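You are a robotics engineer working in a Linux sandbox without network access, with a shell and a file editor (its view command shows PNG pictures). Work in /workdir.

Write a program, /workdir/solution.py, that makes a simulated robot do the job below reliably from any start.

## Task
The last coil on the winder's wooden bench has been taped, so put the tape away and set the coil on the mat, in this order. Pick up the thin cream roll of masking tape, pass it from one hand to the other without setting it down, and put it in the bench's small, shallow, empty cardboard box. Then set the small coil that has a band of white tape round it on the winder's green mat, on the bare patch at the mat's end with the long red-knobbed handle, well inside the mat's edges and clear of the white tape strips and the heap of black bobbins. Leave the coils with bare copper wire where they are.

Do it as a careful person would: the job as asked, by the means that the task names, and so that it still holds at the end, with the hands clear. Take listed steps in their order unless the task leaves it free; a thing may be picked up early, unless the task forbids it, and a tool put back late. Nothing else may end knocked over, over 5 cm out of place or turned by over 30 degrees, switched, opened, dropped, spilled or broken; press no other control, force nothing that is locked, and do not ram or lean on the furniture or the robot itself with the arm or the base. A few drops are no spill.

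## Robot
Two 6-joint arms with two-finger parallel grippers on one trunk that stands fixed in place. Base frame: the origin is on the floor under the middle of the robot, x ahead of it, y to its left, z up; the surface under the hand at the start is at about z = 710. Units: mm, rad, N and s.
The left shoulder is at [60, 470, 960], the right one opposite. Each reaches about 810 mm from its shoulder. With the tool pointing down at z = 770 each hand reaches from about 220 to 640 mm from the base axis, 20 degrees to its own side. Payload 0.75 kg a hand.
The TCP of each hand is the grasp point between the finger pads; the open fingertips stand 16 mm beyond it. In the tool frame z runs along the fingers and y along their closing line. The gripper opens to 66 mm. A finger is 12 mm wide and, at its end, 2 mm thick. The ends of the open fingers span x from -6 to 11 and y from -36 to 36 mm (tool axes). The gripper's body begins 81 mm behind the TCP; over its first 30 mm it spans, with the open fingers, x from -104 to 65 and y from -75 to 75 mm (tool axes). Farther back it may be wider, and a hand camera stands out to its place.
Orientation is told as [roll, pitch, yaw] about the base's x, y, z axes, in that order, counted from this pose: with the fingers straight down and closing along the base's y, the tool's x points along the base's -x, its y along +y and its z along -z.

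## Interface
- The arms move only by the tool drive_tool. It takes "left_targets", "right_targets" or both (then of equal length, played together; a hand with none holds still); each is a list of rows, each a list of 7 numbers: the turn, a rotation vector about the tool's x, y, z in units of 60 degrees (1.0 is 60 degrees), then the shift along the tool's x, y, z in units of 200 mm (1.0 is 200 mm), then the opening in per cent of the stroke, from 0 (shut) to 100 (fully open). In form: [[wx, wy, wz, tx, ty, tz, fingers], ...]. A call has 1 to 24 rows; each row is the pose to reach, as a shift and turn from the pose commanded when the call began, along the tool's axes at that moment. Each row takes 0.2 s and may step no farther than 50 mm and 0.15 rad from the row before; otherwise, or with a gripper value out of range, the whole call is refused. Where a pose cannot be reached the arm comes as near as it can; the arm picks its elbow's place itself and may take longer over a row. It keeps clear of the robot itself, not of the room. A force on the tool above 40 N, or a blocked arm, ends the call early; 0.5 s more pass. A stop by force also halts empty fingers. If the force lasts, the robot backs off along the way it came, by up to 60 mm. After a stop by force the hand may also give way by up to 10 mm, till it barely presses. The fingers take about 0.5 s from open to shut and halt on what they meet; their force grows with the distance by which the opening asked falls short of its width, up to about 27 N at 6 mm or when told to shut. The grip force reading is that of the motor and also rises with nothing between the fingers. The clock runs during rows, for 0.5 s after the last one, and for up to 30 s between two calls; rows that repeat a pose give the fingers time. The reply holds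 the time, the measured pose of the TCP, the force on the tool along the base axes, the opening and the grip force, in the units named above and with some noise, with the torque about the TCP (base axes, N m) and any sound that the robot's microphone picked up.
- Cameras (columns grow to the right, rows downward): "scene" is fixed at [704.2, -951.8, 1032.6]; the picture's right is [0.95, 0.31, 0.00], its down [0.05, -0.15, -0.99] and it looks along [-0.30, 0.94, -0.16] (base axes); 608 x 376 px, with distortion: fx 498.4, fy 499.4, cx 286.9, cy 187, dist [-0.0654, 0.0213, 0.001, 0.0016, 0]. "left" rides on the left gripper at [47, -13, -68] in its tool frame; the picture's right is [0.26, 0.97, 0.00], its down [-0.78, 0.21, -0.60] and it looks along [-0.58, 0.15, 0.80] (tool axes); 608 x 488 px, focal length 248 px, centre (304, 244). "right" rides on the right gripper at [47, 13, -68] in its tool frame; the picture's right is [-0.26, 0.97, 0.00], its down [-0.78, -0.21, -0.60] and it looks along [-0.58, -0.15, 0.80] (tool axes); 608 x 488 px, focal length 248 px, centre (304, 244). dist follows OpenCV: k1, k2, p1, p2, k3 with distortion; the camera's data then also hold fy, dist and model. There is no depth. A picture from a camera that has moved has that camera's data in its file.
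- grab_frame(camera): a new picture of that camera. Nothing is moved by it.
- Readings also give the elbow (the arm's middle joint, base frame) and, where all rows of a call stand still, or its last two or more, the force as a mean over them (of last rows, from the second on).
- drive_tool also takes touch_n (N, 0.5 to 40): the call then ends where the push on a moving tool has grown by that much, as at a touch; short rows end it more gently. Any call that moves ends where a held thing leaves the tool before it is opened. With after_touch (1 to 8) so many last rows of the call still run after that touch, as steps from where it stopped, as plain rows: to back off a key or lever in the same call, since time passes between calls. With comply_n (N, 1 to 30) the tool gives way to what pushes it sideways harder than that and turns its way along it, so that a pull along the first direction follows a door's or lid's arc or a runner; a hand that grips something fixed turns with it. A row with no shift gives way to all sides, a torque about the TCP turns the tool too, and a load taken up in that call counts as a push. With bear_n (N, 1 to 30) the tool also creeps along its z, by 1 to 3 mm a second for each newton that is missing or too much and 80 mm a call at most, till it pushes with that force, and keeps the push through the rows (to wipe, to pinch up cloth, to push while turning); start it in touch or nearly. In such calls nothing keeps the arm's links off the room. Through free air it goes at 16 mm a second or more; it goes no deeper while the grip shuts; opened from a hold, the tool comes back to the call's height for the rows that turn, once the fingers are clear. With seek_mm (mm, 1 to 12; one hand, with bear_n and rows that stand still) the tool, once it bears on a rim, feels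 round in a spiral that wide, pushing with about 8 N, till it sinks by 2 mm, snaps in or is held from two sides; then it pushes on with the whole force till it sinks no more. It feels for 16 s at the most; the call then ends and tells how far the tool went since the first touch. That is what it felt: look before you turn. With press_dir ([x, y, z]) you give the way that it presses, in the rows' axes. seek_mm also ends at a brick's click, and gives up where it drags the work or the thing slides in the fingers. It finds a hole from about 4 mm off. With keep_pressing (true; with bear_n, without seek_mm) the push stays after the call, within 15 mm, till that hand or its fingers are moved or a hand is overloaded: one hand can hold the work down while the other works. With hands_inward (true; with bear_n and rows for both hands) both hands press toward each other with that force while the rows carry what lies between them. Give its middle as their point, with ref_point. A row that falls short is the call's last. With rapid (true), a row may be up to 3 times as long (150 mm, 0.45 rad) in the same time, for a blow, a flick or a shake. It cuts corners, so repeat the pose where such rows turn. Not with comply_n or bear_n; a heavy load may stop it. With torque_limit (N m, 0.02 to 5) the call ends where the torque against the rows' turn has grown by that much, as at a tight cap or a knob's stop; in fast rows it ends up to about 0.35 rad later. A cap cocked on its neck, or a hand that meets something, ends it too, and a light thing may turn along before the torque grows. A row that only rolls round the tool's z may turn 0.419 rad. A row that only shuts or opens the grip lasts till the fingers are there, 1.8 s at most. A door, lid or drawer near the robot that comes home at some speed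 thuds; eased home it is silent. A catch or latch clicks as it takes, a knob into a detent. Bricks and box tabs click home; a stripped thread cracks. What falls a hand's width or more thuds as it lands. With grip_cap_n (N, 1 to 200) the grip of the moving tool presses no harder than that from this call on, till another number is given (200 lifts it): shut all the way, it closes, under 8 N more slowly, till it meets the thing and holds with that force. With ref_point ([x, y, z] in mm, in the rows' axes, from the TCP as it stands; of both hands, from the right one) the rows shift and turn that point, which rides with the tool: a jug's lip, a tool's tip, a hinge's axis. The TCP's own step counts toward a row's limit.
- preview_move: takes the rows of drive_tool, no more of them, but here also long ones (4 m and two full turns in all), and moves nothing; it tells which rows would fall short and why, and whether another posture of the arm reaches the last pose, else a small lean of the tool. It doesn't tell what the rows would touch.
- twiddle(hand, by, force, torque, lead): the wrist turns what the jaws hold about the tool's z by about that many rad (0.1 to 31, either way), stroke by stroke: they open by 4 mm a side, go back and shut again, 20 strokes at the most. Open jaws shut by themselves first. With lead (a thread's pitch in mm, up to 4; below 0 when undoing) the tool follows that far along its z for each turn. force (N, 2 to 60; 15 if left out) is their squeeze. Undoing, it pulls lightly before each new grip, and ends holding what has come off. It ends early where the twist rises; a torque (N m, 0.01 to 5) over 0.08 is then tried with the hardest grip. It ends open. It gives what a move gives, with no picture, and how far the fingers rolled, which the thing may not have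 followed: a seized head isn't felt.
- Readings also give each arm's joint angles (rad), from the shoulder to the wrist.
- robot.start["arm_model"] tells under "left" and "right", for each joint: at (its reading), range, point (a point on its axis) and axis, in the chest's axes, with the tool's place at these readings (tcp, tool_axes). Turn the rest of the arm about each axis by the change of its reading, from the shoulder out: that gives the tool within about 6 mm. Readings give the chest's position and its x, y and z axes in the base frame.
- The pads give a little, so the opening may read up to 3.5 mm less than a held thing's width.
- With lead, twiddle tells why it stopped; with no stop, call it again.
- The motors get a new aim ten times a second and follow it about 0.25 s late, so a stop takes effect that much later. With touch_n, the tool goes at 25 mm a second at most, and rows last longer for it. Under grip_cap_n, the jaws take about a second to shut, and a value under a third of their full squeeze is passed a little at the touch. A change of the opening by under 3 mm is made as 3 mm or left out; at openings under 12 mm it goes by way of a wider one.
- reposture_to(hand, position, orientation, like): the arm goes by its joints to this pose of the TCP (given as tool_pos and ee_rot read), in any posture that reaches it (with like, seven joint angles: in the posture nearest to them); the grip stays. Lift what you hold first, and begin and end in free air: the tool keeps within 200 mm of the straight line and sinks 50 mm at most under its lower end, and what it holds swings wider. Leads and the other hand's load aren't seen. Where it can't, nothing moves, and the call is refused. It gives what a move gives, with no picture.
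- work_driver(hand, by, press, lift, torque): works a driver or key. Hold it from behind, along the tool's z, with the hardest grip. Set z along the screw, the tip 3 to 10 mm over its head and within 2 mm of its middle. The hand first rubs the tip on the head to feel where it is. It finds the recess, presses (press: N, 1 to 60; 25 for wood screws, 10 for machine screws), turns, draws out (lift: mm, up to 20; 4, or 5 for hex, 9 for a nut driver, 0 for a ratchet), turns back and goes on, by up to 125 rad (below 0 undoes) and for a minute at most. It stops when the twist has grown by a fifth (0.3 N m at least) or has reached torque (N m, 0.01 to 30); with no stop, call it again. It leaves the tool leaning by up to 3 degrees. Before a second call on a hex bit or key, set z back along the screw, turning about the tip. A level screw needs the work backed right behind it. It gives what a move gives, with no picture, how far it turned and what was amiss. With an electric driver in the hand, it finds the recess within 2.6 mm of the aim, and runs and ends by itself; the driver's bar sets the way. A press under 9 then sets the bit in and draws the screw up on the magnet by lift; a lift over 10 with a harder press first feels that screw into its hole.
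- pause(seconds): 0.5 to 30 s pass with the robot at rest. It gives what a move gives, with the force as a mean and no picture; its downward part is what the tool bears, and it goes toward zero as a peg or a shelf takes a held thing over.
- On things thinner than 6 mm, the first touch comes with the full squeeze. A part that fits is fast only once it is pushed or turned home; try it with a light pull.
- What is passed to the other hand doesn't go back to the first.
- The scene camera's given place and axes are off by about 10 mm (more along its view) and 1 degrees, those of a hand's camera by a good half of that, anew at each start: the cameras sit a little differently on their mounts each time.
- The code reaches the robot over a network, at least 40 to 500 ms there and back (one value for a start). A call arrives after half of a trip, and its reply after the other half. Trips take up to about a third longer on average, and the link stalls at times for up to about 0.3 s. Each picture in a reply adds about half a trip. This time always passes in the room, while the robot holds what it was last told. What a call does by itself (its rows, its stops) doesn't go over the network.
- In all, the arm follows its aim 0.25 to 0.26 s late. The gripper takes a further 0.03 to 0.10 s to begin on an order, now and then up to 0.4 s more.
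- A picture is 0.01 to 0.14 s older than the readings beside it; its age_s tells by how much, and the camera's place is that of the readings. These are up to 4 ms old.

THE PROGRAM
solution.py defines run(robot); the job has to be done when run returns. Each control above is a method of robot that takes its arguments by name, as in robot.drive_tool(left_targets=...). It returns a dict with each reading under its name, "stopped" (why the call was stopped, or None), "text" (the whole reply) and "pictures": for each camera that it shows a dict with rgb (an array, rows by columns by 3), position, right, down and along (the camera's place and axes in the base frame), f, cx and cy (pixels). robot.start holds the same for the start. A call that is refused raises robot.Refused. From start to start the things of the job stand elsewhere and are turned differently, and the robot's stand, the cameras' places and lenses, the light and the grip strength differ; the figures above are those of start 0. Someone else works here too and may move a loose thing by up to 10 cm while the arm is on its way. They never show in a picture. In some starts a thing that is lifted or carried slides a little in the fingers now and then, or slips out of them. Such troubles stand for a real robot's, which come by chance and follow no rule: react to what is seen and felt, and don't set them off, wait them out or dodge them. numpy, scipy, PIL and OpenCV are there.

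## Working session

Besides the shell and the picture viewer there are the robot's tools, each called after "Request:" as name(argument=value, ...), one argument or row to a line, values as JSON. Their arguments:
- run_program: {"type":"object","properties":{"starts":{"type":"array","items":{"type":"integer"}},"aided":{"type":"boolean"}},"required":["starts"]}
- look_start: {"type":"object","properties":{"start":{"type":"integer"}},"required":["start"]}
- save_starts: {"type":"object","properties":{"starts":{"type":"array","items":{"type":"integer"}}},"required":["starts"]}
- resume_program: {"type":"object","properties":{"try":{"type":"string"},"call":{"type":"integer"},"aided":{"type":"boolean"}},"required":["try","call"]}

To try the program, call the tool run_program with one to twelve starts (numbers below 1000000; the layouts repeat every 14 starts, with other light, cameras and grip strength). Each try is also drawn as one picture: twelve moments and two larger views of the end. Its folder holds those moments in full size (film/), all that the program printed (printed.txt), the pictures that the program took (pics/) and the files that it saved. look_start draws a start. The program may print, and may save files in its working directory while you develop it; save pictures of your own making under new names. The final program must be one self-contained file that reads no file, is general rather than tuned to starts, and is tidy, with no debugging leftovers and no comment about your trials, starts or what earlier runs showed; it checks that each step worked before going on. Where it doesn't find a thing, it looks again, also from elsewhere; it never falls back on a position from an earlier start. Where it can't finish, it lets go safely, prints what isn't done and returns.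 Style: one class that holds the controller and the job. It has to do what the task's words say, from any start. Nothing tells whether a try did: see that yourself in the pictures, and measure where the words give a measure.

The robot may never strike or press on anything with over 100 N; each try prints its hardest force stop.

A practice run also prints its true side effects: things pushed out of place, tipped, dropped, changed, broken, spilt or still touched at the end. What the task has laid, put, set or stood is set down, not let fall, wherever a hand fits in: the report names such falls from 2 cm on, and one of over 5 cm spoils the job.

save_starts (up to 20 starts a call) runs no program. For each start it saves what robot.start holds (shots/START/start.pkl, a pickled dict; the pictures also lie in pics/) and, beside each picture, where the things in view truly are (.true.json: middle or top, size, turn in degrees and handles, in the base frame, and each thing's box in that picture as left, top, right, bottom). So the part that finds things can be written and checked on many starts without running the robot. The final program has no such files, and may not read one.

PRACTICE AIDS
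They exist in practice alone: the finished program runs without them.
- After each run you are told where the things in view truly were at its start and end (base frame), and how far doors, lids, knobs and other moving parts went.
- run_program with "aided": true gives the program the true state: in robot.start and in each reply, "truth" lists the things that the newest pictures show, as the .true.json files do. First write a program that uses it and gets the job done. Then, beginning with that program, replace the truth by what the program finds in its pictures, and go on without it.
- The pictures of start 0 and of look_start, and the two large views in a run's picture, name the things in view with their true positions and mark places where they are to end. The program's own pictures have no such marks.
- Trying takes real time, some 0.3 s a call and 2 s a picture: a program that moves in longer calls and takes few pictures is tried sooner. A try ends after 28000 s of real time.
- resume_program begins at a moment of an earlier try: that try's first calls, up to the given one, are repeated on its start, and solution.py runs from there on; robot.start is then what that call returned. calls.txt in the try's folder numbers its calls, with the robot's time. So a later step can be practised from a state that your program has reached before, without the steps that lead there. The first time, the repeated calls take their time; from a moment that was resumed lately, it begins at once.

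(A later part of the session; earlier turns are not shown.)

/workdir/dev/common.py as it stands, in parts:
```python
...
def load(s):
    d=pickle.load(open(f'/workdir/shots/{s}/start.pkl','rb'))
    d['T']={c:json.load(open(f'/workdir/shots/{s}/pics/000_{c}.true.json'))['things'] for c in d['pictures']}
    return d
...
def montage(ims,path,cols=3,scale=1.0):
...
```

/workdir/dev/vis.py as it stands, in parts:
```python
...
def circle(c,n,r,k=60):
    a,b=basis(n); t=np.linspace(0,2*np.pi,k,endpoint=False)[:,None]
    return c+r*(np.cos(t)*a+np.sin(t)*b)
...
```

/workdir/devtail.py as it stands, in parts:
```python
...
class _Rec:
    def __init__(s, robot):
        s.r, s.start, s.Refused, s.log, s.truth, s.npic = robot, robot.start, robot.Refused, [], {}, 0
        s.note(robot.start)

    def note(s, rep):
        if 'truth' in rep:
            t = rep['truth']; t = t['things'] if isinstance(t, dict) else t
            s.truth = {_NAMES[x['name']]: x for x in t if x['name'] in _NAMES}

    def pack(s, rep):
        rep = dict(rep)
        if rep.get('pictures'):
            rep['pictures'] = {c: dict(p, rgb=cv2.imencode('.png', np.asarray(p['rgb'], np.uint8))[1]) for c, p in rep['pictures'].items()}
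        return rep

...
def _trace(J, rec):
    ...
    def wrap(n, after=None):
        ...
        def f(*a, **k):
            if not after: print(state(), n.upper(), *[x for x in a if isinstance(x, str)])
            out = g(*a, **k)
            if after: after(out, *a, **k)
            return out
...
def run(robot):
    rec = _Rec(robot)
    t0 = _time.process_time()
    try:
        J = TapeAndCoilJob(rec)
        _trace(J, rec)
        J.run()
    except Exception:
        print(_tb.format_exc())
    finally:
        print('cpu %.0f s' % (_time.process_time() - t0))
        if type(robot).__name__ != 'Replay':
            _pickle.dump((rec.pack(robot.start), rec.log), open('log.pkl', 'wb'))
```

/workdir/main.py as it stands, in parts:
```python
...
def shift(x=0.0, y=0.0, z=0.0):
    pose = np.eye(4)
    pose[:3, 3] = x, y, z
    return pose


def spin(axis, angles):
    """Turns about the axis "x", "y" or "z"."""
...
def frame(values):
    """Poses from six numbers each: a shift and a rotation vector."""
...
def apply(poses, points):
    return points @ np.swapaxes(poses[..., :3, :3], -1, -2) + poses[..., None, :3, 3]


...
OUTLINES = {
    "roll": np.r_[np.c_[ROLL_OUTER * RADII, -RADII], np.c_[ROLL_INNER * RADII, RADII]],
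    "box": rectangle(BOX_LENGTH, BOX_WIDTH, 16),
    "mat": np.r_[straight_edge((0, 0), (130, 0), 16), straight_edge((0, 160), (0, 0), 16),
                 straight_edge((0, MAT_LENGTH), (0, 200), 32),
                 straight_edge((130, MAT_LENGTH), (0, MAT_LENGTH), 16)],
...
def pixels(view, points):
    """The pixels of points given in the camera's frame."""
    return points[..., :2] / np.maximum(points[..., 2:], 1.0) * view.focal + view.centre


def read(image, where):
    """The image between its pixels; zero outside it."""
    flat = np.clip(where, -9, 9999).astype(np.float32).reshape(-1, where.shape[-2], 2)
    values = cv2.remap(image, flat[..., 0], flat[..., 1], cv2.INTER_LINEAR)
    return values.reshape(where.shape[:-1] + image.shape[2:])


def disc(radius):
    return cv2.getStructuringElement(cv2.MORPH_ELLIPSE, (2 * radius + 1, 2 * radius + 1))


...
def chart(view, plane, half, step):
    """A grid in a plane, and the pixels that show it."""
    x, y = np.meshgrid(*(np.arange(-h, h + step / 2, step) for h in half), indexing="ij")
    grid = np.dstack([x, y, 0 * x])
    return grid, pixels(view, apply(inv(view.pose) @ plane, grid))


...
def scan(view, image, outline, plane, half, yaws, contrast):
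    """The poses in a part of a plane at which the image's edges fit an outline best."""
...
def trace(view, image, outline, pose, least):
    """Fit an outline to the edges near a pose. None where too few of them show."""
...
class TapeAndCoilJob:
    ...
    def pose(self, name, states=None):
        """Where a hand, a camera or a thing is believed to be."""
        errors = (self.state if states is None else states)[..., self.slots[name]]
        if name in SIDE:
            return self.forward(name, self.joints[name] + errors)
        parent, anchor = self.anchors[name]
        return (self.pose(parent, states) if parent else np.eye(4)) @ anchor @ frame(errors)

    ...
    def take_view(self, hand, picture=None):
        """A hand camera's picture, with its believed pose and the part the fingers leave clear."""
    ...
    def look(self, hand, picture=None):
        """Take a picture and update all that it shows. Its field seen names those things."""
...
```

Request:
run_program(
  starts=[10],
  aided=true,
)

```text
start 10: the program ran to its end; ended at 199 s after 77 calls; force stops 0; side effects: none; picture: runs/006_start10/film.png
truly, at the start (base frame, mm): started masking tape roll middle [368.0, -81.0, 714.0], turned 112.0 degrees; empty packing box middle [408.0, 148.0, 745.0], turned 180.0 degrees; taped coil middle [451.0, -224.0, 719.0], turned 136.0 degrees; green mat top [605.0, -205.0, 800.0], turned -90.0 degrees; loosely wound reject coil middle [266.0, -320.0, 719.0], turned -90.0 degrees; wound coil middle [648.0, -226.0, 937.0], turned -90.0 degrees; wound coil middle [648.0, 74.0, 937.0], turned -90.0 degrees; tape strip middle [559.0, 73.0, 800.0], turned -86.0 degrees; tape strip middle [559.0, 59.0, 800.0], turned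 -86.0 degrees; tape strip middle [559.0, 44.0, 800.0], turned -86.0 degrees; tape strip middle [557.0, 30.0, 800.0], turned -86.0 degrees; wound coil middle [648.0, -126.0, 937.0], turned -90.0 degrees; wound coil middle [648.0, 174.0, 937.0], turned -90.0 degrees; tape strip middle [557.0, 15.0, 800.0], turned -86.0 degrees; tape strip length middle [569.0, 31.0, 800.0], turned to -0.1 degrees (shut 0.0, open 110.0); tape strip middle [560.0, 0.0, 800.0], turned -86.0 degrees
truly, at the end (base frame, mm): started masking tape roll middle [429.0, 149.0, 718.0], turned -114.0 degrees; empty packing box middle [408.0, 148.0, 745.0], turned 180.0 degrees; taped coil middle [604.0, -205.0, 809.0], turned 152.0 degrees; green mat top [605.0, -205.0, 800.0], turned -90.0 degrees; loosely wound reject coil middle [266.0, -320.0, 719.0], turned -90.0 degrees; wound coil middle [648.0, -226.0, 937.0], turned -90.0 degrees; tape strip middle [559.0, 191.0, 800.0], turned -86.0 degrees; tape strip middle [559.0, 176.0, 800.0], turned -86.0 degrees; tape strip length middle [572.0, 192.0, 800.0], turned to -0.1 degrees (shut 0.0, open 110.0); tape strip middle [557.0, 162.0, 800.0], turned -87.0 degrees; brown scrap box middle [553.0, 456.0, 780.0], turned -86.0 degrees; turret clamp lever middle [672.0, 370.0, 914.0], turned to -0.0 degrees (shut 0.0, open 55.0); tape strip length middle [571.0, 177.0, 800.0], turned to -0.1 degrees (shut 0.0, open 110.0); wound coil middle [648.0, 174.0, 937.0], turned -90.0 degrees; tape strip length middle [569.0, 163.0, 800.0], turned to -0.1 degrees (shut 0.0, open 110.0); tape strip middle [558.0, 147.0, 800.0], turned -87.0 degrees
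truly, parts that move: tape strip length turns from 0 (shut) to 110 (open) degrees: -0.1 at the start, -0.1 to -0.1 on the way, -0.1 at the end; turret clamp lever turns from 0 (shut) to 55 (open) degrees: -0 at the start, -0 to -0 on the way, -0 at the end; green start button slides from 0 (shut) to 4 (open) mm: -0 at the start, -0 to -0 on the way, -0 at the end; emergency stop knob slides from 0 (shut) to 7 (open) mm: 0 at the start, 0 to 0 on the way, 0 at the end; tape strip length turns from 0 (shut) to 110 (open) degrees: 0.1 at the start, 0.1 to 0.1 on the way, 0.1 at the end; tape strip length turns from 0 (shut) to 110 (open) degrees: 0 at the start, 0 to 0 on the way, 0 at the end; tape strip length turns from 0 (shut) to 110 (open) degrees: -0.1 at the start, -0.1 to -0.1 on the way, -0.1 at the end; tape strip length turns from 0 (shut) to 110 (open) degrees: -0 at the start, -0 to -0 on the way, -0 at the end
 left [401.  135.8 732.4] miss [ 1.4 -2.3  1.3] F [6.0, -4.4, -3.1] w 6.2 T 
[51 t=127]   grip left 20 -> 20.3 0.1 F [4.6, -4.9, -2.8]
[52 t=132]   move left [401.7 135.4 844.3] miss [ 1.1 -1.1  2. ] F [-3.5, 4.5, -1.4] w 20.3  
[53 t=134]   grip left 66.0 -> 65.9 0.0 F [2.6, -2.7, 0.1]
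[54 t=134]   look left ['box', 'mat', 'roll'] roll[ 6.6 -1.7 -0. ]tilt180 box[5.  0.8 1.2] mat[ 2.5 -2.2  0.9] z711.0  c[ 456.7 -225.5]0.65/0.0/6
[54 t=134] PICK_COIL right
[54 t=134] INSPECT
[55 t=140]   move left [ 370.1  319.6 1000.5] miss [ 0.1 -0.4  0.5] F [-4.3, 2.0, -3.1] w 65.9  
[56 t=144]   move right [ 391.3 -251.1  764.4] miss [-0.7  1.2 -0.4] F [1.6, 2.4, -2.8] w 65.5  
[57 t=144]   look right [] roll[ 6.6 -1.7  0. ]tilt180 box[5.  0.8 1.2] mat[ 2.5 -2.3  0.9] z711.0  c[ 455.2 -225.5]0.82/0.0/9
[59 t=154]   move right [ 449.9 -219.5  783.1] miss [ 0.3  0.4 -0.3] F [1.5, 1.8, -1.4] w 65.5  
[60 t=154]   look right [] roll[ 6.6 -1.7  0. ]tilt180 box[5.  0.8 1.2] mat[ 2.5 -2.3  1. ] z711.1  c[ 455.2 -225.6]0.71/0.0/9
[61 t=157]   move right [ 447.8 -221.5  755. ] miss [-1.8 -1.6 -1.6] F [-4.1, -4.1, -2.4] w 65.5  
[62 t=157]   look right [] roll[ 6.6 -1.7  0.1]tilt180 box[5.  0.8 1.3] coil[ 4.2 -1.5  1.6] mat[ 2.5 -2.3  1. ] z711.1  c[ 455.2 -225.6]0.74/0.0/9
[63 t=160]   grip right 50 -> 49.5 0.2 F [-2.3, -4.4, -1.5]
[64 t=163]   move right [ 450.8 -218.1  729.1] miss [1.1 1.8 0.5] F [8.0, 6.2, -5.1] w 49.5  
[65 t=165]   grip right 0 -> 21.1 30.9 F [1.1, 2.4, 0.3]
[66 t=168]   move right [ 450.8 -219.2  774.4] miss [ 0.6 -0.3  0. ] F [4.3, 5.3, -1.9] w 21.1  
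[66 t=168] SET_COIL right
[67 t=171]   move right [ 527.5 -208.   862.9] miss [-0.3  0.4 -1. ] F [-0.1, 0.5, -2.0] w 21.1  
[68 t=171]   look right [] roll[ 6.6 -1.7  0.1]tilt180 box[5.  0.8 1.3] coil[ 2.3 -1.3  0.7] mat[ 2.5 -2.3  1. ] z711.1 
[69 t=176]   move right [ 596.  -209.8  844. ] miss [-1.8 -1.5  0.1] F [3.1, 1.6, -2.1] w 21.1  
[70 t=179]   move right [ 598.6 -207.4  829.8] miss [0.8 0.9 1. ] F [-11.7, -8.7, -2.2] w 21.1  
[71 t=182]   move right [ 598.8 -206.6  822.4] miss [1.  1.7 7.6] F [-0.1, 1.4, 2.3] w 21.1 T 
[72 t=185]   grip right 44 -> 44.1 0.0 F [5.6, 4.5, 0.6]
[73 t=188]   move right [ 579.9 -195.9  863. ] miss [-0.  -0.   1.6] F [1.5, 1.8, -2.0] w 44.1  
[74 t=190]   grip right 66.0 -> 65.9 0.0 F [-8.1, -6.2, -2.0]
Done: the tape is in the box and the taped coil is on the mat.
[77 t=199]   move right [ 370.1 -320.5 1001.6] miss [ 0.1 -0.5  1.6] F [-3.4, -1.5, -1.9] w 65.9  
cpu 9 s
```

View /workdir/runs/006_start10/film.png

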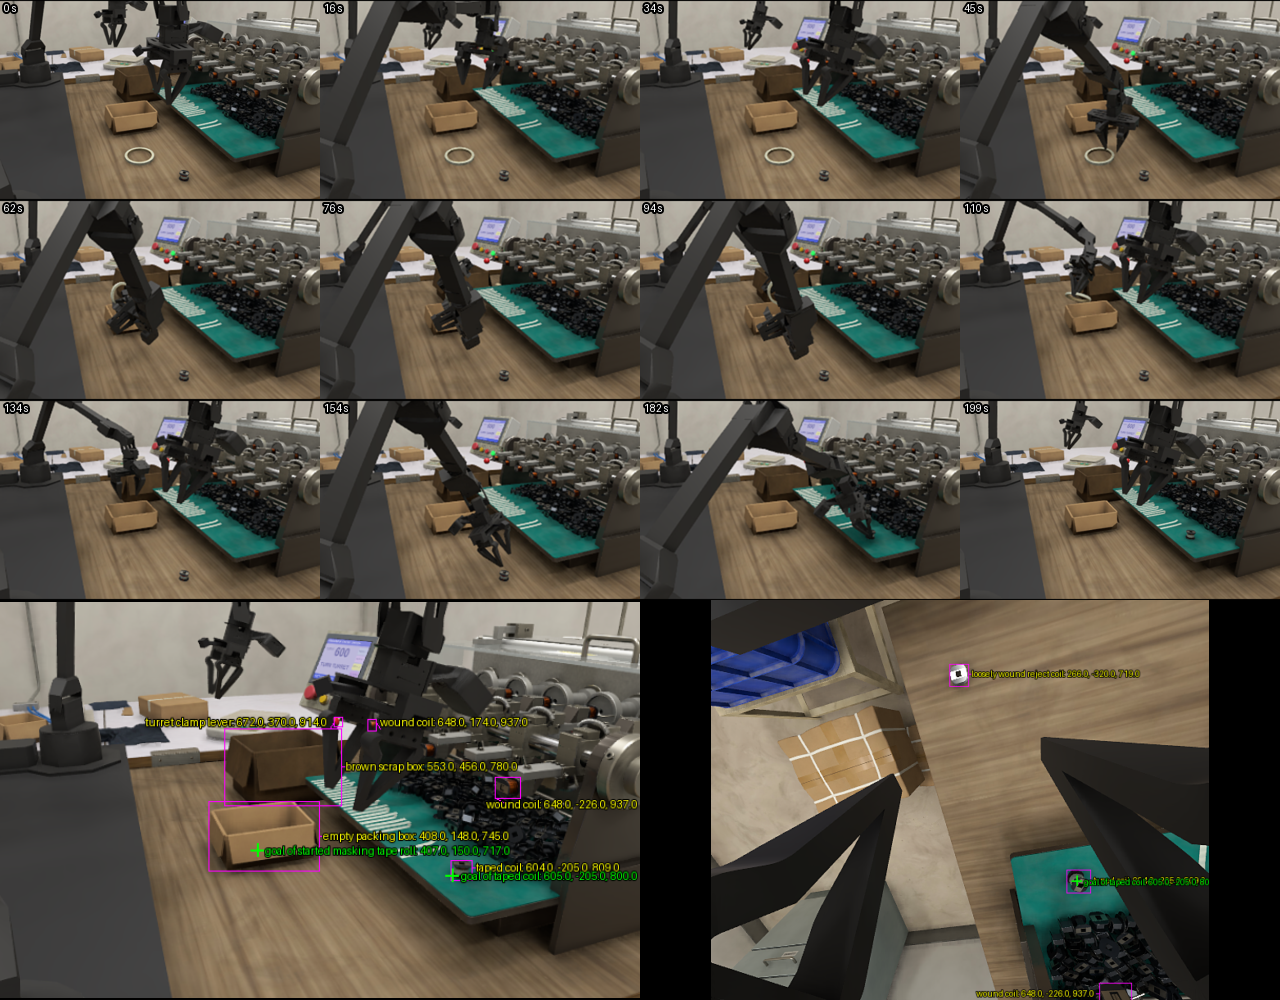

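```bash
cd /workdir && head -62 runs/006_start10/printed.txt
```

```text
[0 t=0]   look right ['mat', 'roll'] roll[ 0.2  1.3 -0.5] mat[-1.1  2.6 -0.5] z709.5  c[ 452.5 -222.4]0.72/0.0/0
[0 t=0]   look left ['box', 'mat', 'roll'] roll[ 1.3  0.2 -0.5] box[ 4.   1.4 -0.5] mat[-3.5 -1.5 -0.5] z709.5  c[ 450.2 -225.7]0.76/0.0/2
[2 t=2] SURVEY
[3 t=7]   move left [ 369.9  321.1 1001.4] miss [-0.1  1.1  1.4] F [-4.8, 2.1, -4.6] w 65.9  
[4 t=10]   move right [ 370.2 -319.4 1000.5] miss [0.2 0.6 0.5] F [4.4, 2.8, 1.0] w 65.9  
[5 t=10]   look right ['mat', 'roll'] roll[ 1.4  0.3 -0.5] box[ 3.4  1.8 -0.4] mat[-1.7 -0.3 -0.5] z709.5  c[ 264.9 -320.6]0.45/None/0
[6 t=16]   move right [ 399.3 -130.1  968.1] miss [-0.7 -0.1 -1.9] F [14.9, 15.3, 4.5] w 65.9  
[7 t=16]   look right ['mat', 'roll'] roll[3.2 0.5 0.4] box[2.8 2.2 0.4] mat[ 1.  -0.5  0.4] z710.4  c[ 454.3 -223.9]0.76/None/0
[8 t=21]   move right [ 370.9 -320.2  999.6] miss [ 0.9 -0.2 -0.4] F [-1.7, 0.8, -4.1] w 65.9  
[9 t=21]   look left ['box'] roll[2.9 0.8 0.3] box[-20.2  17.9   0.4] mat[ 0.9 -0.1  0.4] z710.4 
[10 t=28]   move left [400.2 129.9 964.1] miss [ 0.2 -0.1 -5.9] F [12.1, -12.1, 2.2] w 65.9  
[11 t=28]   look left ['box', 'mat'] roll[ 4.3 -0.5  0.8] box[3.8 2.1 0.9] mat[ 1.3 -2.1  0.9] z710.9  c[561.6 368.8]0.25/None/0
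[12 t=34]   move left [ 370.4  320.5 1001.1] miss [0.4 0.5 1.1] F [-0.9, 0.5, -4.8] w 65.9  
[12 t=34] PICK_ROLL right
[13 t=39]   move right [ 404.4 -108.9  794.9] miss [-0.4 -0.6 -1.9] F [3.3, 3.4, -3.9] w 65.9  
[14 t=39]   look right ['mat', 'roll'] roll[ 4.5 -0.1 -0.2] box[ 4.   2.4 -0.2] mat[ 1.1 -2.  -0.2] z709.8  c[ 454.6 -225.1]0.89/0.0/6
[15 t=41]   grip right 36 -> 36.3 0.1 F [4.5, 4.4, -2.3]
[16 t=44]   move right [ 404.7 -108.2  760.5] miss [-0.4 -0.2 -0.2] F [3.3, 2.2, -1.7] w 36.3  
[17 t=44]   look right ['roll'] roll[ 4.8 -0.  -0.6] box[ 4.1  2.6 -0.5] mat[ 1.6 -1.8 -0.6] z709.4 
[18 t=48]   move right [ 404.3 -108.8  741.5] miss [-1.1 -0.9  0.1] F [-1.4, -2.3, -2.6] w 36.3  
[19 t=48]   look right ['roll'] roll[ 4.7 -0.2 -0.5] box[ 4.1  2.4 -0.5] mat[ 1.6 -2.  -0.5] z709.5 
[20 t=51]   move right [ 407.1 -106.3  726.3] miss [1.8 1.8 0.9] F [8.2, 9.6, -4.7] w 36.3 T 
[21 t=53]   grip right 0 -> 6.2 28.6 F [10.9, 11.8, 0.5]
[22 t=56]   move right [ 407.2 -105.9  776.9] miss [0.7 0.7 0.6] F [10.2, 9.0, -2.0] w 6.2  
[23 t=56]   look right [] roll[ 1.5 -2.8 -1. ] box[ 4.1  2.4 -0.5] mat[ 1.6 -2.  -0.5] z709.5 held [ 6.  41.8  8.8] n [-0.2 -0.1]
[23 t=56] PASS_ROLL right left
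[25 t=65]   move right [363.4  -9.2 869.4] miss [ 0.4 -0.3 -0.2] F [-0.5, -0.1, -2.2] w 6.2  
[27 t=73]   move left [434.8  75.1 909.8] miss [-1.3 -1.8 -2.2] F [3.3, -1.2, -3.3] w 65.9  
[28 t=73]   look left ['mat'] roll[ 5.  -0.5  3.6]tilt90 box[ 3.7  2.6 -0.5] mat[ 2.  -1.7 -0.5] z709.5 held [ 6.  41.8  8.8] n [-0.2 -0.1]
[29 t=73]   look right [] roll[ 4.8 -1.2  1.9]tilt90 box[ 3.7  2.6 -0.5] mat[ 2.  -1.7 -0.5] z709.5 held [ 6.  41.8  8.8] n [-0.2 -0.1]
[30 t=76]   grip left 36 -> 35.9 0.1 F [2.3, -1.8, -3.4]
[31 t=79]   move left [436.8  51.4 915.3] miss [ 0.9 -1.2  1.5] F [0.5, -2.3, -2.1] w 35.9  
[32 t=79]   look left ['mat'] roll[ 4.2 -0.3  3.7]tilt90 box[ 3.6  2.5 -0.5] mat[ 2.1 -1.5 -0.6] z709.4 held [ 6.  41.8  8.8] n [-0.2 -0.1]
[33 t=79]   look right [] roll[ 4.  -0.9  1.9]tilt90 box[ 3.6  2.5 -0.5] mat[ 2.1 -1.5 -0.6] z709.4 held [ 6.  41.8  8.8] n [-0.2 -0.1]
[34 t=83]   move left [434.7  33.8 912. ] miss [-1.  -0.3 -0.4] F [2.2, -1.5, -3.7] w 35.9  
[35 t=83]   look left ['mat'] roll[ 4.5 -0.4  3.9]tilt90 box[ 3.5  2.6 -0.5] mat[ 2.1 -1.4 -0.6] z709.4 held [ 6.  41.8  8.8] n [-0.2 -0.1]
[36 t=83]   look right [] roll[ 4.  -0.8  2.3]tilt90 box[ 3.5  2.6 -0.5] mat[ 2.1 -1.4 -0.6] z709.4 held [ 6.  41.8  8.8] n [-0.2 -0.1]
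[37 t=87]   move left [435.9  11.8 912.1] miss [ 0.2 -0.4 -0.7] F [2.1, -1.6, -3.4] w 35.9  
[38 t=89]   grip left 0 -> 7.0 31.5 F [-1.5, -0.3, 0.1]
[39 t=91]   grip right 32 -> 31.6 0.0 F [-1.3, -1.5, 0.2]
[40 t=94]   move right [364.5 -67.6 872.2] miss [-0.1  0.6 -0.7] F [0.3, -0.2, -4.8] w 31.6  
[41 t=96]   grip right 66.0 -> 65.5 0.0 F [0.9, 0.3, -5.2]
[43 t=104]   move right [ 370.3 -320.8 1004.7] miss [ 0.3 -0.8  4.7] F [-0.3, -0.7, -0.3] w 65.5  
[43 t=104] LAY_ROLL left
[45 t=114]   move left [398.3 140.3 881.9] miss [-0.3  0.7  3.1] F [1.9, -2.1, 0.2] w 6.2  
[46 t=114]   look left ['box'] roll[ 4.  -0.9 -2. ]tilt179 box[4.4 2.1 0.4] mat[ 2.3 -2.3  0.3] z710.3 held [ 4.9 30.6  3.3] n [0.  0.4]
[47 t=118]   move left [398.8 139.8 819.3] miss [-0.7  0.7 -0.5] F [3.5, -3.5, -2.1] w 6.2  
[48 t=118]   look left ['mat', 'roll'] roll[ 9.3 -0.2  2.5]tilt179 box[4.5 1.1 0.8] mat[ 2.5 -2.1  0.6] z710.7 held [ 4.  35.4  0.2] n [2.7 6.9]
[49 t=121]   move left [398.  141.  802.9] miss [-1.6  2.8 -2.2] F [-3.3, 3.7, -3.4] w 6.2  
[50 t=125]   move left [401.  135.8 732.4] miss [ 1.4 -2.3  1.3] F [6.0, -4.4, -3.1] w 6.2 T 
[51 t=127]   grip left 20 -> 20.3 0.1 F [4.6, -4.9, -2.8]
[52 t=132]   move left [401.7 135.4 844.3] miss [ 1.1 -1.1  2. ] F [-3.5, 4.5, -1.4] w 20.3  
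[53 t=134]   grip left 66.0 -> 65.9 0.0 F [2.6, -2.7, 0.1]
[54 t=134]   look left ['box', 'mat', 'roll'] roll[ 6.6 -1.7 -0. ]tilt180 box[5.  0.8 1.2] mat[ 2.5 -2.2  0.9] z711.0  c[ 456.7 -225.5]0.65/0.0/6
[54 t=134] PICK_COIL right
[54 t=134] INSPECT
[55 t=140]   move left [ 370.1  319.6 1000.5] miss [ 0.1 -0.4  0.5] F [-4.3, 2.0, -3.1] w 65.9  
[56 t=144]   move right [ 391.3 -251.1  764.4] miss [-0.7  1.2 -0.4] F [1.6, 2.4, -2.8] w 65.5  
[57 t=144]   look right [] roll[ 6.6 -1.7  0. ]tilt180 box[5.  0.8 1.2] mat[ 2.5 -2.3  0.9] z711.0  c[ 455.2 -225.5]0.82/0.0/9
[59 t=154]   move right [ 449.9 -219.5  783.1] miss [ 0.3  0.4 -0.3] F [1.5, 1.8, -1.4] w 65.5  
[60 t=154]   look right [] roll[ 6.6 -1.7  0. ]tilt180 box[5.  0.8 1.2] mat[ 2.5 -2.3  1. ] z711.1  c[ 455.2 -225.6]0.71/0.0/9
[61 t=157]   move right [ 447.8 -221.5  755. ] miss [-1.8 -1.6 -1.6] F [-4.1, -4.1, -2.4] w 65.5  
```

```bash
cd /workdir && python - <<'EOF'
s=open('devtail.py').read()
s=s.replace('''            out = g(*a, **k)
''','''            if n == 'look':
                snap = _pickle.dumps({x: y for x, y in J.__dict__.items() if x not in ('robot', 'reading') and not callable(y)})
            out = g(*a, **k)
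            if n == 'look':
                rec.snaps.append((len(rec.log), a[0], snap, {x: y for x, y in J.reading.items() if x != 'pictures'}))
''')
s=s.replace("s.note(robot.start)\n","s.note(robot.start); s.snaps = []\n")
s=s.replace("(rec.pack(robot.start), rec.log)","(rec.pack(robot.start), rec.log, rec.snaps)")
s=s.replace("        if type(robot).__name__ != 'Replay':\n    ","")
open('devtail.py','w').write(s)
EOF
cat main.py devtail.py > solution.py
cat > dev/replay.py <<'EOF'
import sys,os,pickle; sys.path[:0]=['/workdir/dev','/workdir']
from common import montage,np,cv2
def unpack(rep):
    rep=dict(rep)
    if rep.get('pictures'): rep['pictures']={c:dict(p,rgb=cv2.imdecode(p['rgb'],1)) for c,p in rep['pictures'].items()}
    return rep
class Replay:
    class Refused(Exception): pass
    def __init__(s,run):
        d=pickle.load(open(f'/workdir/runs/{run}/log.pkl','rb')); s.start=unpack(d[0]); s.log=d[1]; s.i=0
    def __getattr__(s,n):
        def f(**k):
            m,kk,rep=s.log[s.i]; s.i+=1
            assert m==n,(s.i,m,n)
            if isinstance(rep,str): raise s.Refused(rep)
            return unpack(rep)
        return f
def looks(run):
    """yield (call, hand, job restored before the look, picture, truth)"""
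    import main as M
    start,log,snaps=pickle.load(open(f'/workdir/runs/{run}/log.pkl','rb'))
    for call,hand,snap,reading in snaps:
        J=M.TapeAndCoilJob.__new__(M.TapeAndCoilJob); J.__dict__.update(pickle.loads(snap)); J.reading=reading
        rep=log[call-1][2] if call else start
        yield call,hand,J,(lambda rep=rep,hand=hand:unpack(rep)['pictures'][hand]),rep.get('truth')
def overlay(J,v):
    import main as M
    im=(v.rgb*(1+(1-v.clear[...,None])*[.5,0,0])).clip(0,255).astype(np.uint8)
    for n,o in M.OUTLINES.items():
        if n in J.anchors:
            for p in M.pixels(v,M.apply(np.linalg.inv(v.pose)@J.pose(n),o[:,:3])).clip(-9,999):
                cv2.circle(im,tuple(np.round(p).astype(int).tolist()),1,(0,255,0) if n in v.seen else (255,0,255),-1)
    for c in v.coils:
        p=M.pixels(v,M.apply(np.linalg.inv(v.pose),c.pose[None,:3,3]))[0]; cv2.drawMarker(im,tuple(np.round(p).astype(int).tolist()),(255,255,0),0,8)
    return im
if __name__=='__main__':
    run=sys.argv[1]
    if sys.argv[2]=='re':
        import solution; os.chdir(f'/workdir/runs/{run}'); solution.run(Replay(run))
    else:
        want=list(map(int,sys.argv[2:])); ims=[]
        for call,hand,J,pic,truth in looks(run):
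            if call in want:
                v=J.look(hand,pic()); im=overlay(J,v); cv2.putText(im,f'{call} {hand}',(5,20),0,.7,(255,255,0),2); ims.append(im); print(call,hand,v.seen)
        montage(ims,'/workdir/pics/a.png',min(3,len(ims)),0.8 if len(ims)>2 else 1)
EOF
python dev/replay.py 006_start10 re | tail -2; python dev/replay.py 006_start10 9 23 28 29 35 46
```

```text
[77 t=199]   move right [ 370.1 -320.5 1001.6] miss [ 0.1 -0.5  1.6] F [-3.4, -1.5, -1.9] w 65.9  
cpu 8 s
9 left {'box'}
23 right set()
28 left {'mat'}
29 right set()
35 left {'mat'}
46 left {'box'}
```

View /workdir/pics/a.png

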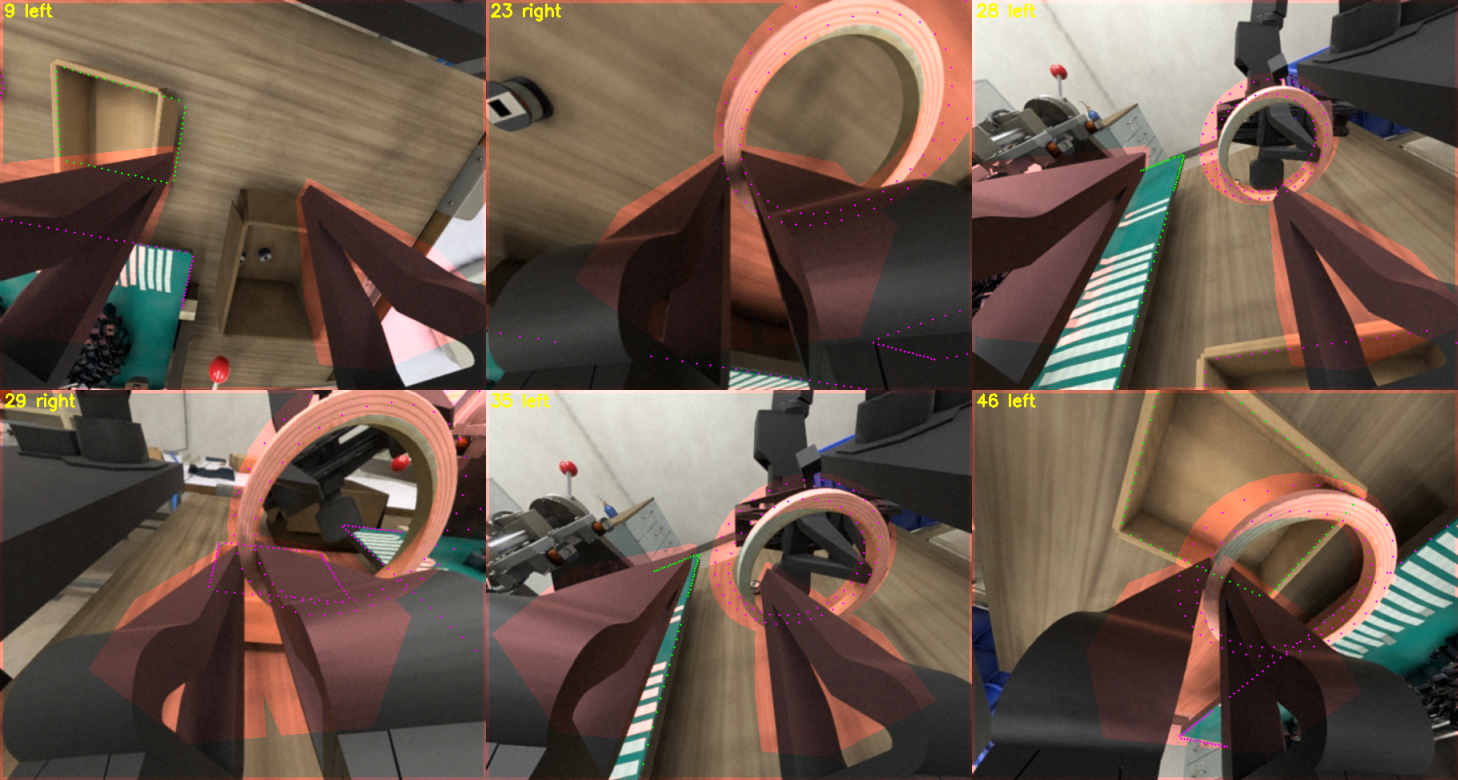

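```bash
cd /workdir && cat > dev/t_ring.py <<'EOF'
import sys; sys.path[:0]=['dev','.']
from replay import *
import main as M
from numpy.linalg import inv
ims=[]
for call,hand,J,pic,truth in looks(sys.argv[1]):
    if call in map(int,sys.argv[2:]):
        v=J.take_view(hand,pic()); roll=J.pose('roll')
        face=M.shift(z=-8)@M.spin('x',np.pi) if (inv(roll)@v.pose)[2,3]<0 else np.eye(4)
        O=M.OUTLINES['roll']; P=M.scan(v,v.light,O,roll@face,(75,75),np.array([0.]),.125)
        im=cv2.resize(v.rgb.astype(np.uint8),None,fx=2,fy=2)
        for k,p in enumerate(P):
            f=M.trace(v,v.light,O,p,.05)
            print(call,(inv(roll@face)@p)[:3,3],f and ((inv(roll@face)@f.pose)[:3,2:].T.ravel(),f.good.sum(),f.shown.sum()))
            if k==0 and f:
                for q,g in zip(M.pixels(v,M.apply(inv(v.pose)@f.pose,O[:,:3])),f.good): cv2.circle(im,tuple((2*q+.5).round().astype(int).tolist()),2,(0,255,0) if g else (255,0,0),-1)
        ims.append(im[:700,500:])
montage(ims,'pics/a.png',3,.7)
EOF
python dev/t_ring.py 006_start10 23 28 29 35 46 48
```

```text
23 [ 7.5 -2.5  0. ] (array([-0.12,  0.03,  0.99,  3.65,  2.04, -5.19]), np.int64(24), np.int64(42))
23 [5. 5. 0.] (array([-0.03,  0.03,  1.  ,  3.57,  2.59, -9.53]), np.int64(20), np.int64(44))
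23 [15.  -2.5  0. ] (array([-0.12, -0.02,  0.99,  3.33,  2.67, -7.69]), np.int64(25), np.int64(43))
28 [2.5 0.  0. ] (array([ 0.04, -0.04,  1.  ,  5.53, -1.07, -7.67]), np.int64(19), np.int64(65))
28 [10.  -2.5  0. ] (array([ 0.1 ,  0.14,  0.99,  6.05, -1.14,  1.52]), np.int64(17), np.int64(63))
28 [-5. -0.  0.] (array([-0.03, -0.22,  0.98, -3.93, -3.66, -1.22]), np.int64(13), np.int64(66))
28 [ 5. 10.  0.] (array([ 0.12, -0.07,  0.99,  4.48,  9.7 ,  4.81]), np.int64(14), np.int64(65))
29 [7.5 0.  0. ] (array([-0.13,  0.13,  0.98,  6.55, -1.85,  3.82]), np.int64(16), np.int64(39))
29 [ 7.5 -7.5 -0. ] (array([-0.07,  0.07,  0.99,  8.64, -7.2 ,  6.03]), np.int64(17), np.int64(38))
29 [17.5  2.5 -0. ] (array([ 0.2 ,  0.1 ,  0.97, 18.29,  1.43, -1.65]), np.int64(8), np.int64(38))
29 [ 20. -15.   0.] (array([ -0.08,   0.06,   0.99,  19.87, -14.69,   2.48]), np.int64(8), np.int64(39))
35 [5.  2.5 0. ] (array([-0.  ,  0.1 ,  1.  ,  5.84,  1.35, -1.01]), np.int64(23), np.int64(55))
35 [ 2.5 -5.   0. ] (array([ 0.11,  0.  ,  0.99,  3.5 , -0.28, -0.39]), np.int64(13), np.int64(55))
46 [7.5 2.5 0. ] (array([0.09, 0.11, 0.99, 6.05, 2.36, 2.28]), np.int64(20), np.int64(37))
46 [-0. -0.  0.] (array([ 0.08,  0.03,  1.  , -1.89, -1.32,  7.42]), np.int64(18), np.int64(36))
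48 [5.  2.5 0. ] (array([0.09, 0.09, 0.99, 3.97, 1.29, 4.03]), np.int64(25), np.int64(37))
48 [-2.5  0.   0. ] (array([ 0.04,  0.02,  1.  , -1.24, -0.86,  5.41]), np.int64(23), np.int64(37))
48 [ 5. -5.  0.] (array([0.08, 0.09, 0.99, 4.38, 1.44, 3.51]), np.int64(24), np.int64(38))
48 [-17.5   7.5   0. ] (array([  0.05,  -0.1 ,   0.99, -32.58,  -7.56,  25.53]), np.int64(11), np.int64(42))
```

View /workdir/pics/a.png

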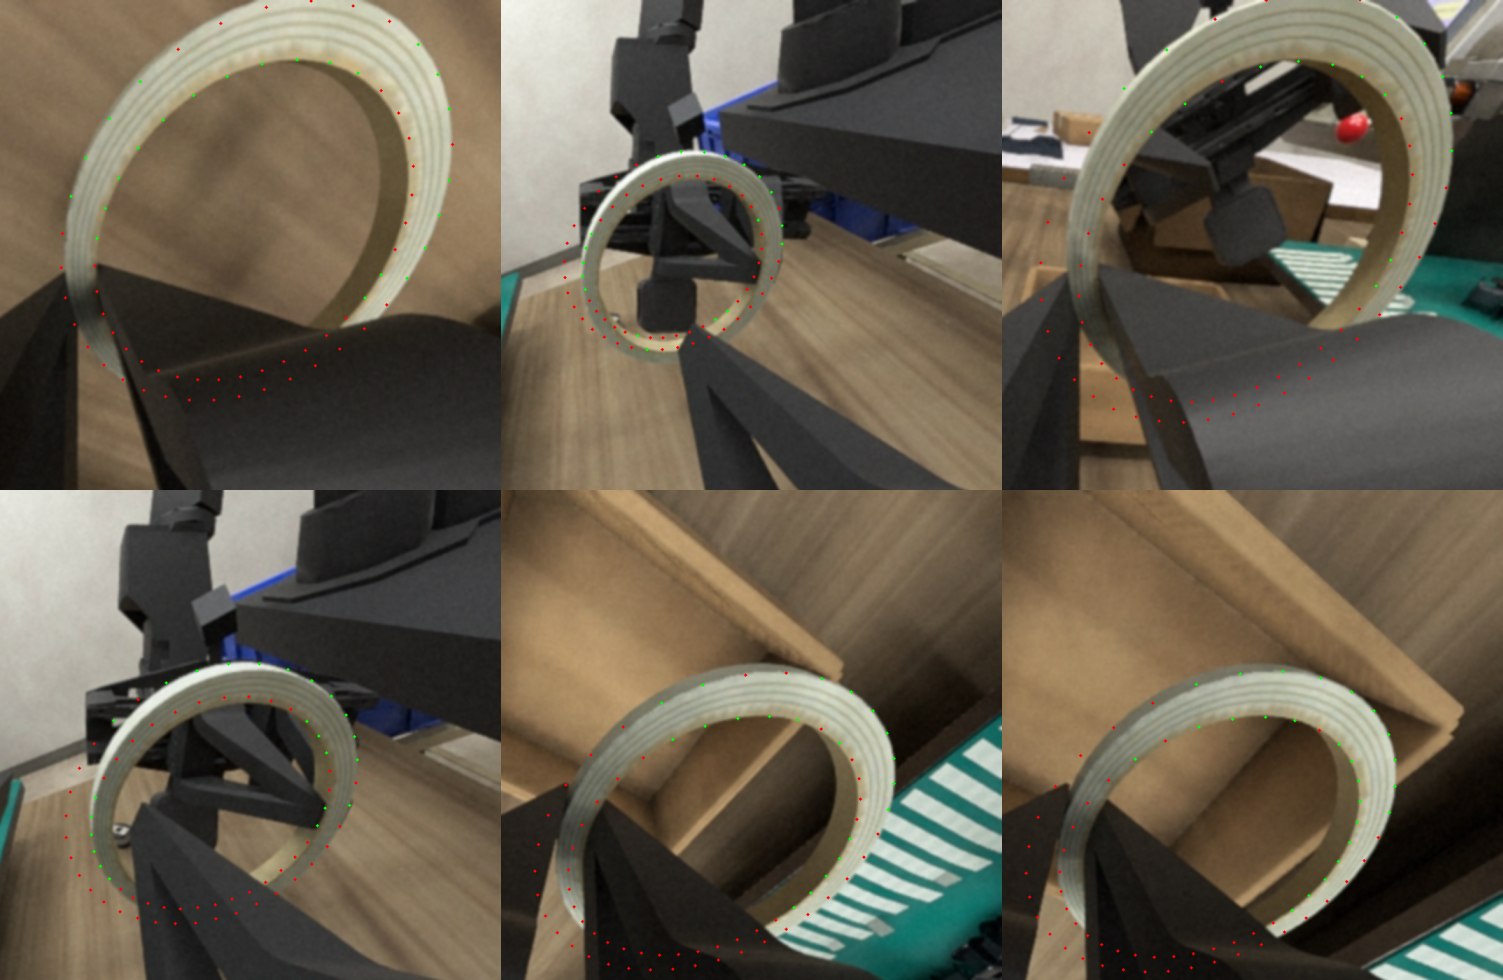

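```bash
cd /workdir && python dev/t_ring.py 006_start10 14 17 19
```

```text
14 [-2.5  0.  -0. ] (array([ 0.01,  0.01,  1.  ,  0.72,  0.76, -0.17]), np.int64(60), np.int64(62))
14 [5. 0. 0.] (array([ 0.01,  0.01,  1.  ,  0.72,  0.76, -0.17]), np.int64(60), np.int64(62))
14 [0.  7.5 0. ] (array([ 0.01,  0.01,  1.  ,  0.72,  0.75, -0.17]), np.int64(60), np.int64(62))
14 [ 0.  -7.5  0. ] (array([ 0.01,  0.01,  1.  ,  0.73,  0.75, -0.16]), np.int64(60), np.int64(62))
17 [-0.  -2.5  0. ] (array([0.01, 0.  , 1.  , 0.35, 0.1 , 0.37]), np.int64(51), np.int64(53))
17 [0. 5. 0.] (array([0.01, 0.  , 1.  , 0.35, 0.1 , 0.38]), np.int64(51), np.int64(53))
17 [-7.5 -2.5  0. ] (array([0.01, 0.01, 1.  , 0.37, 0.1 , 0.47]), np.int64(51), np.int64(53))
17 [7.5 2.5 0. ] (array([0.01, 0.  , 1.  , 0.35, 0.1 , 0.37]), np.int64(51), np.int64(53))
19 [ 2.5 -2.5 -0. ] (array([ 0.  ,  0.  ,  1.  ,  0.17, -0.22, -0.07]), np.int64(48), np.int64(48))
19 [-5.  -2.5 -0. ] (array([ 0.  ,  0.  ,  1.  ,  0.16, -0.24, -0.03]), np.int64(48), np.int64(49))
19 [0. 5. 0.] (array([ 0.  ,  0.  ,  1.  ,  0.18, -0.22, -0.07]), np.int64(48), np.int64(48))
19 [ -5. -10.   0.] (array([ 0.  ,  0.  ,  1.  ,  0.17, -0.29, -0.03]), np.int64(48), np.int64(48))
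```

View /workdir/pics/a.png

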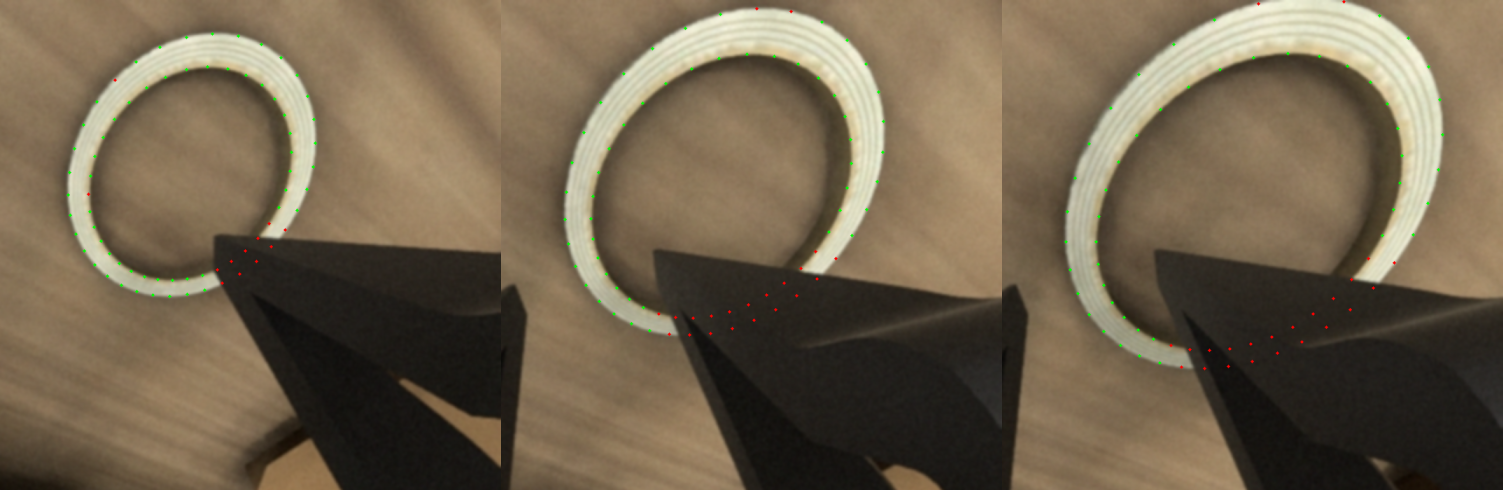

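```bash
cd /workdir && cat > dev/t_ring2.py <<'EOF'
import sys; sys.path[:0]=['dev','.']
from replay import *
import main as M
from numpy.linalg import inv
from scipy.optimize import least_squares
for call,hand,J,pic,truth in looks('006_start10'):
    if call in(23,):
        print([t for t in truth if 'roll' in t['name']])
        v=J.take_view(hand,pic()); roll=J.pose('roll')
        m=((v.rgb[...,1]>0.9*v.rgb[...,0])&(v.grey>90)|(v.rgb[...,1]>135)).astype(np.uint8); m[:,:250]=0; m[240:]=0
        m=cv2.morphologyEx(m,cv2.MORPH_CLOSE,M.disc(1))
        c=max(cv2.findContours(m,cv2.RETR_LIST,cv2.CHAIN_APPROX_NONE)[0],key=len)[:,0].astype(float)
        c=c[cv2.erode(v.clear,M.disc(8))[c[:,1].astype(int),c[:,0].astype(int)]>0]
        c=c[~((c[:,0]<330)&(c[:,1]>165))]
        def res(p):
            L=inv(J.pose(hand)@M.frame(np.r_[p[:5],0]))@v.pose
            d=np.c_[(c-v.centre)/v.focal,np.ones(len(c))]@L[:3,:3].T
            X=L[:3,3]-d*(L[2,3]/d[:,2])[:,None]
            sx,sy=(p[5],p[6]) if len(p)>6 else (1,p[5]) if len(p)>5 else (1,1)
            r=np.hypot(X[:,0]/sx,X[:,1]/sy); return abs(r-42)-4
        for extra in ([],[1.],):
          for t in ((0,0),(.3,0),(-.3,0),(0,.3),(0,-.3)):
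            r=least_squares(res,[4,42,10,*t]+extra,loss='soft_l1',f_scale=.5); print(r.x,np.std(r.fun))
        im=v.rgb.astype(np.uint8); im[c[:,1].astype(int),c[:,0].astype(int)]=255,0,0
        g,w=M.chart(v,J.pose(hand)@M.shift(4,42,10),(70,70),.25)
        montage([im,M.read(v.rgb,w).astype(np.uint8)],'pics/a.png',2)
EOF
python dev/t_ring2.py
```

```text
[{'name': 'started masking tape roll', 'centre': [372.0, -77.0, 765.0], 'size': [92.0, 92.0, 8.0], 'yaw': 107.0, 'tilt': 0, 'foot_top_z': [760.0, 769.0]}]
[ 2.12 40.35 13.79  0.09 -0.06] 1.6225163642702107
[ 2.12 40.35 13.79  0.09 -0.06] 1.6225189668248834
[ 2.12 40.35 13.79  0.09 -0.06] 1.622512281975303
[ 2.12 40.35 13.79  0.09 -0.06] 1.622519673019235
[ 2.12 40.35 13.79  0.09 -0.06] 1.6225190894347261
[ 17.64  18.01 -31.58  -0.5    0.91   0.01] 0.0
[ 3.03 35.31  6.23 -0.04  0.07  0.85] 1.393635699440724
[ 3.03 35.31  6.23 -0.04  0.07  0.85] 1.3936354742453774
[ 3.03 35.31  6.23 -0.04  0.07  0.85] 1.39363542405174
[ 3.02 35.33  6.34 -0.04  0.07  0.85] 1.390279070350564
```

View /workdir/pics/a.png

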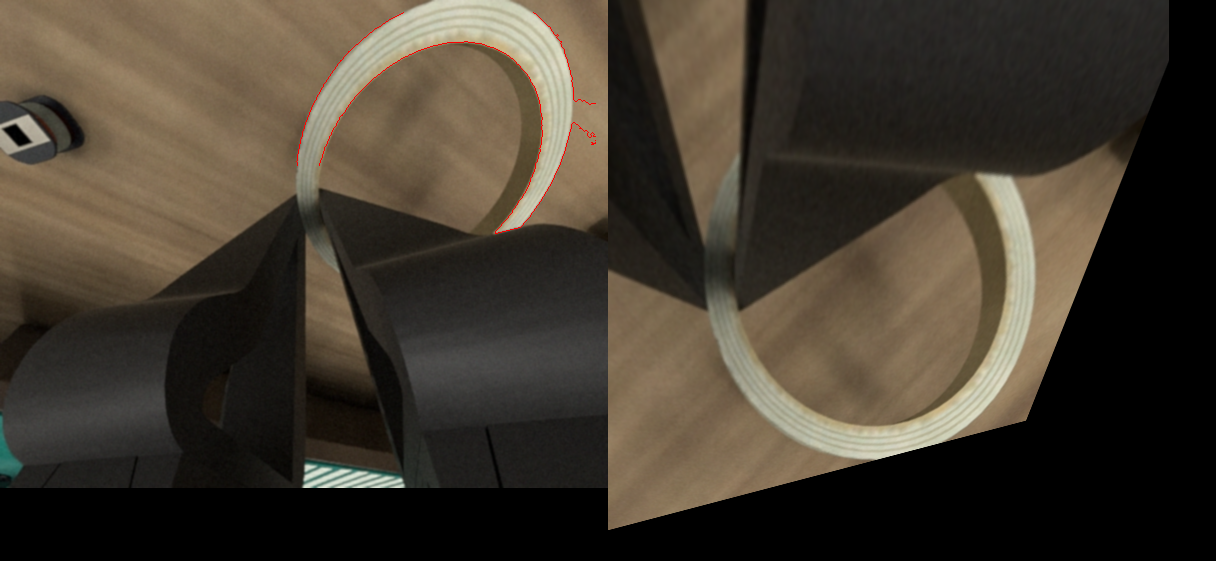

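```bash
cd /workdir && cat > solution.py <<'EOF'
import pickle
def run(robot):
    out=[]
    for k,cap in enumerate((3,5,7,10,14,20,200,10,5)):
        r=robot.drive_tool(right_targets=[[0,0,0,0,0,0,0]]*8,grip_cap_n=cap)
        if k==0: r=robot.drive_tool(right_targets=[[0,0,0,0,0,-.04*i,0] for i in range(1,7)])
        print(cap,r['time'],r['right_grip_width'],r['right_finger_force'],r['stopped'])
        g=robot.grab_frame(camera='right')
        out.append((cap,r,g))
    pickle.dump(out,open('sq.pkl','wb'))
EOF
sed -n 18,24p runs/006_start10/calls.txt | cut -c1-150
```

```text
18 47.8 s drive_tool
19 48.0 s grab_frame
20 51.0 s drive_tool
21 53.0 s drive_tool
22 56.0 s drive_tool
23 56.2 s grab_frame
24 62.3 s drive_tool
```

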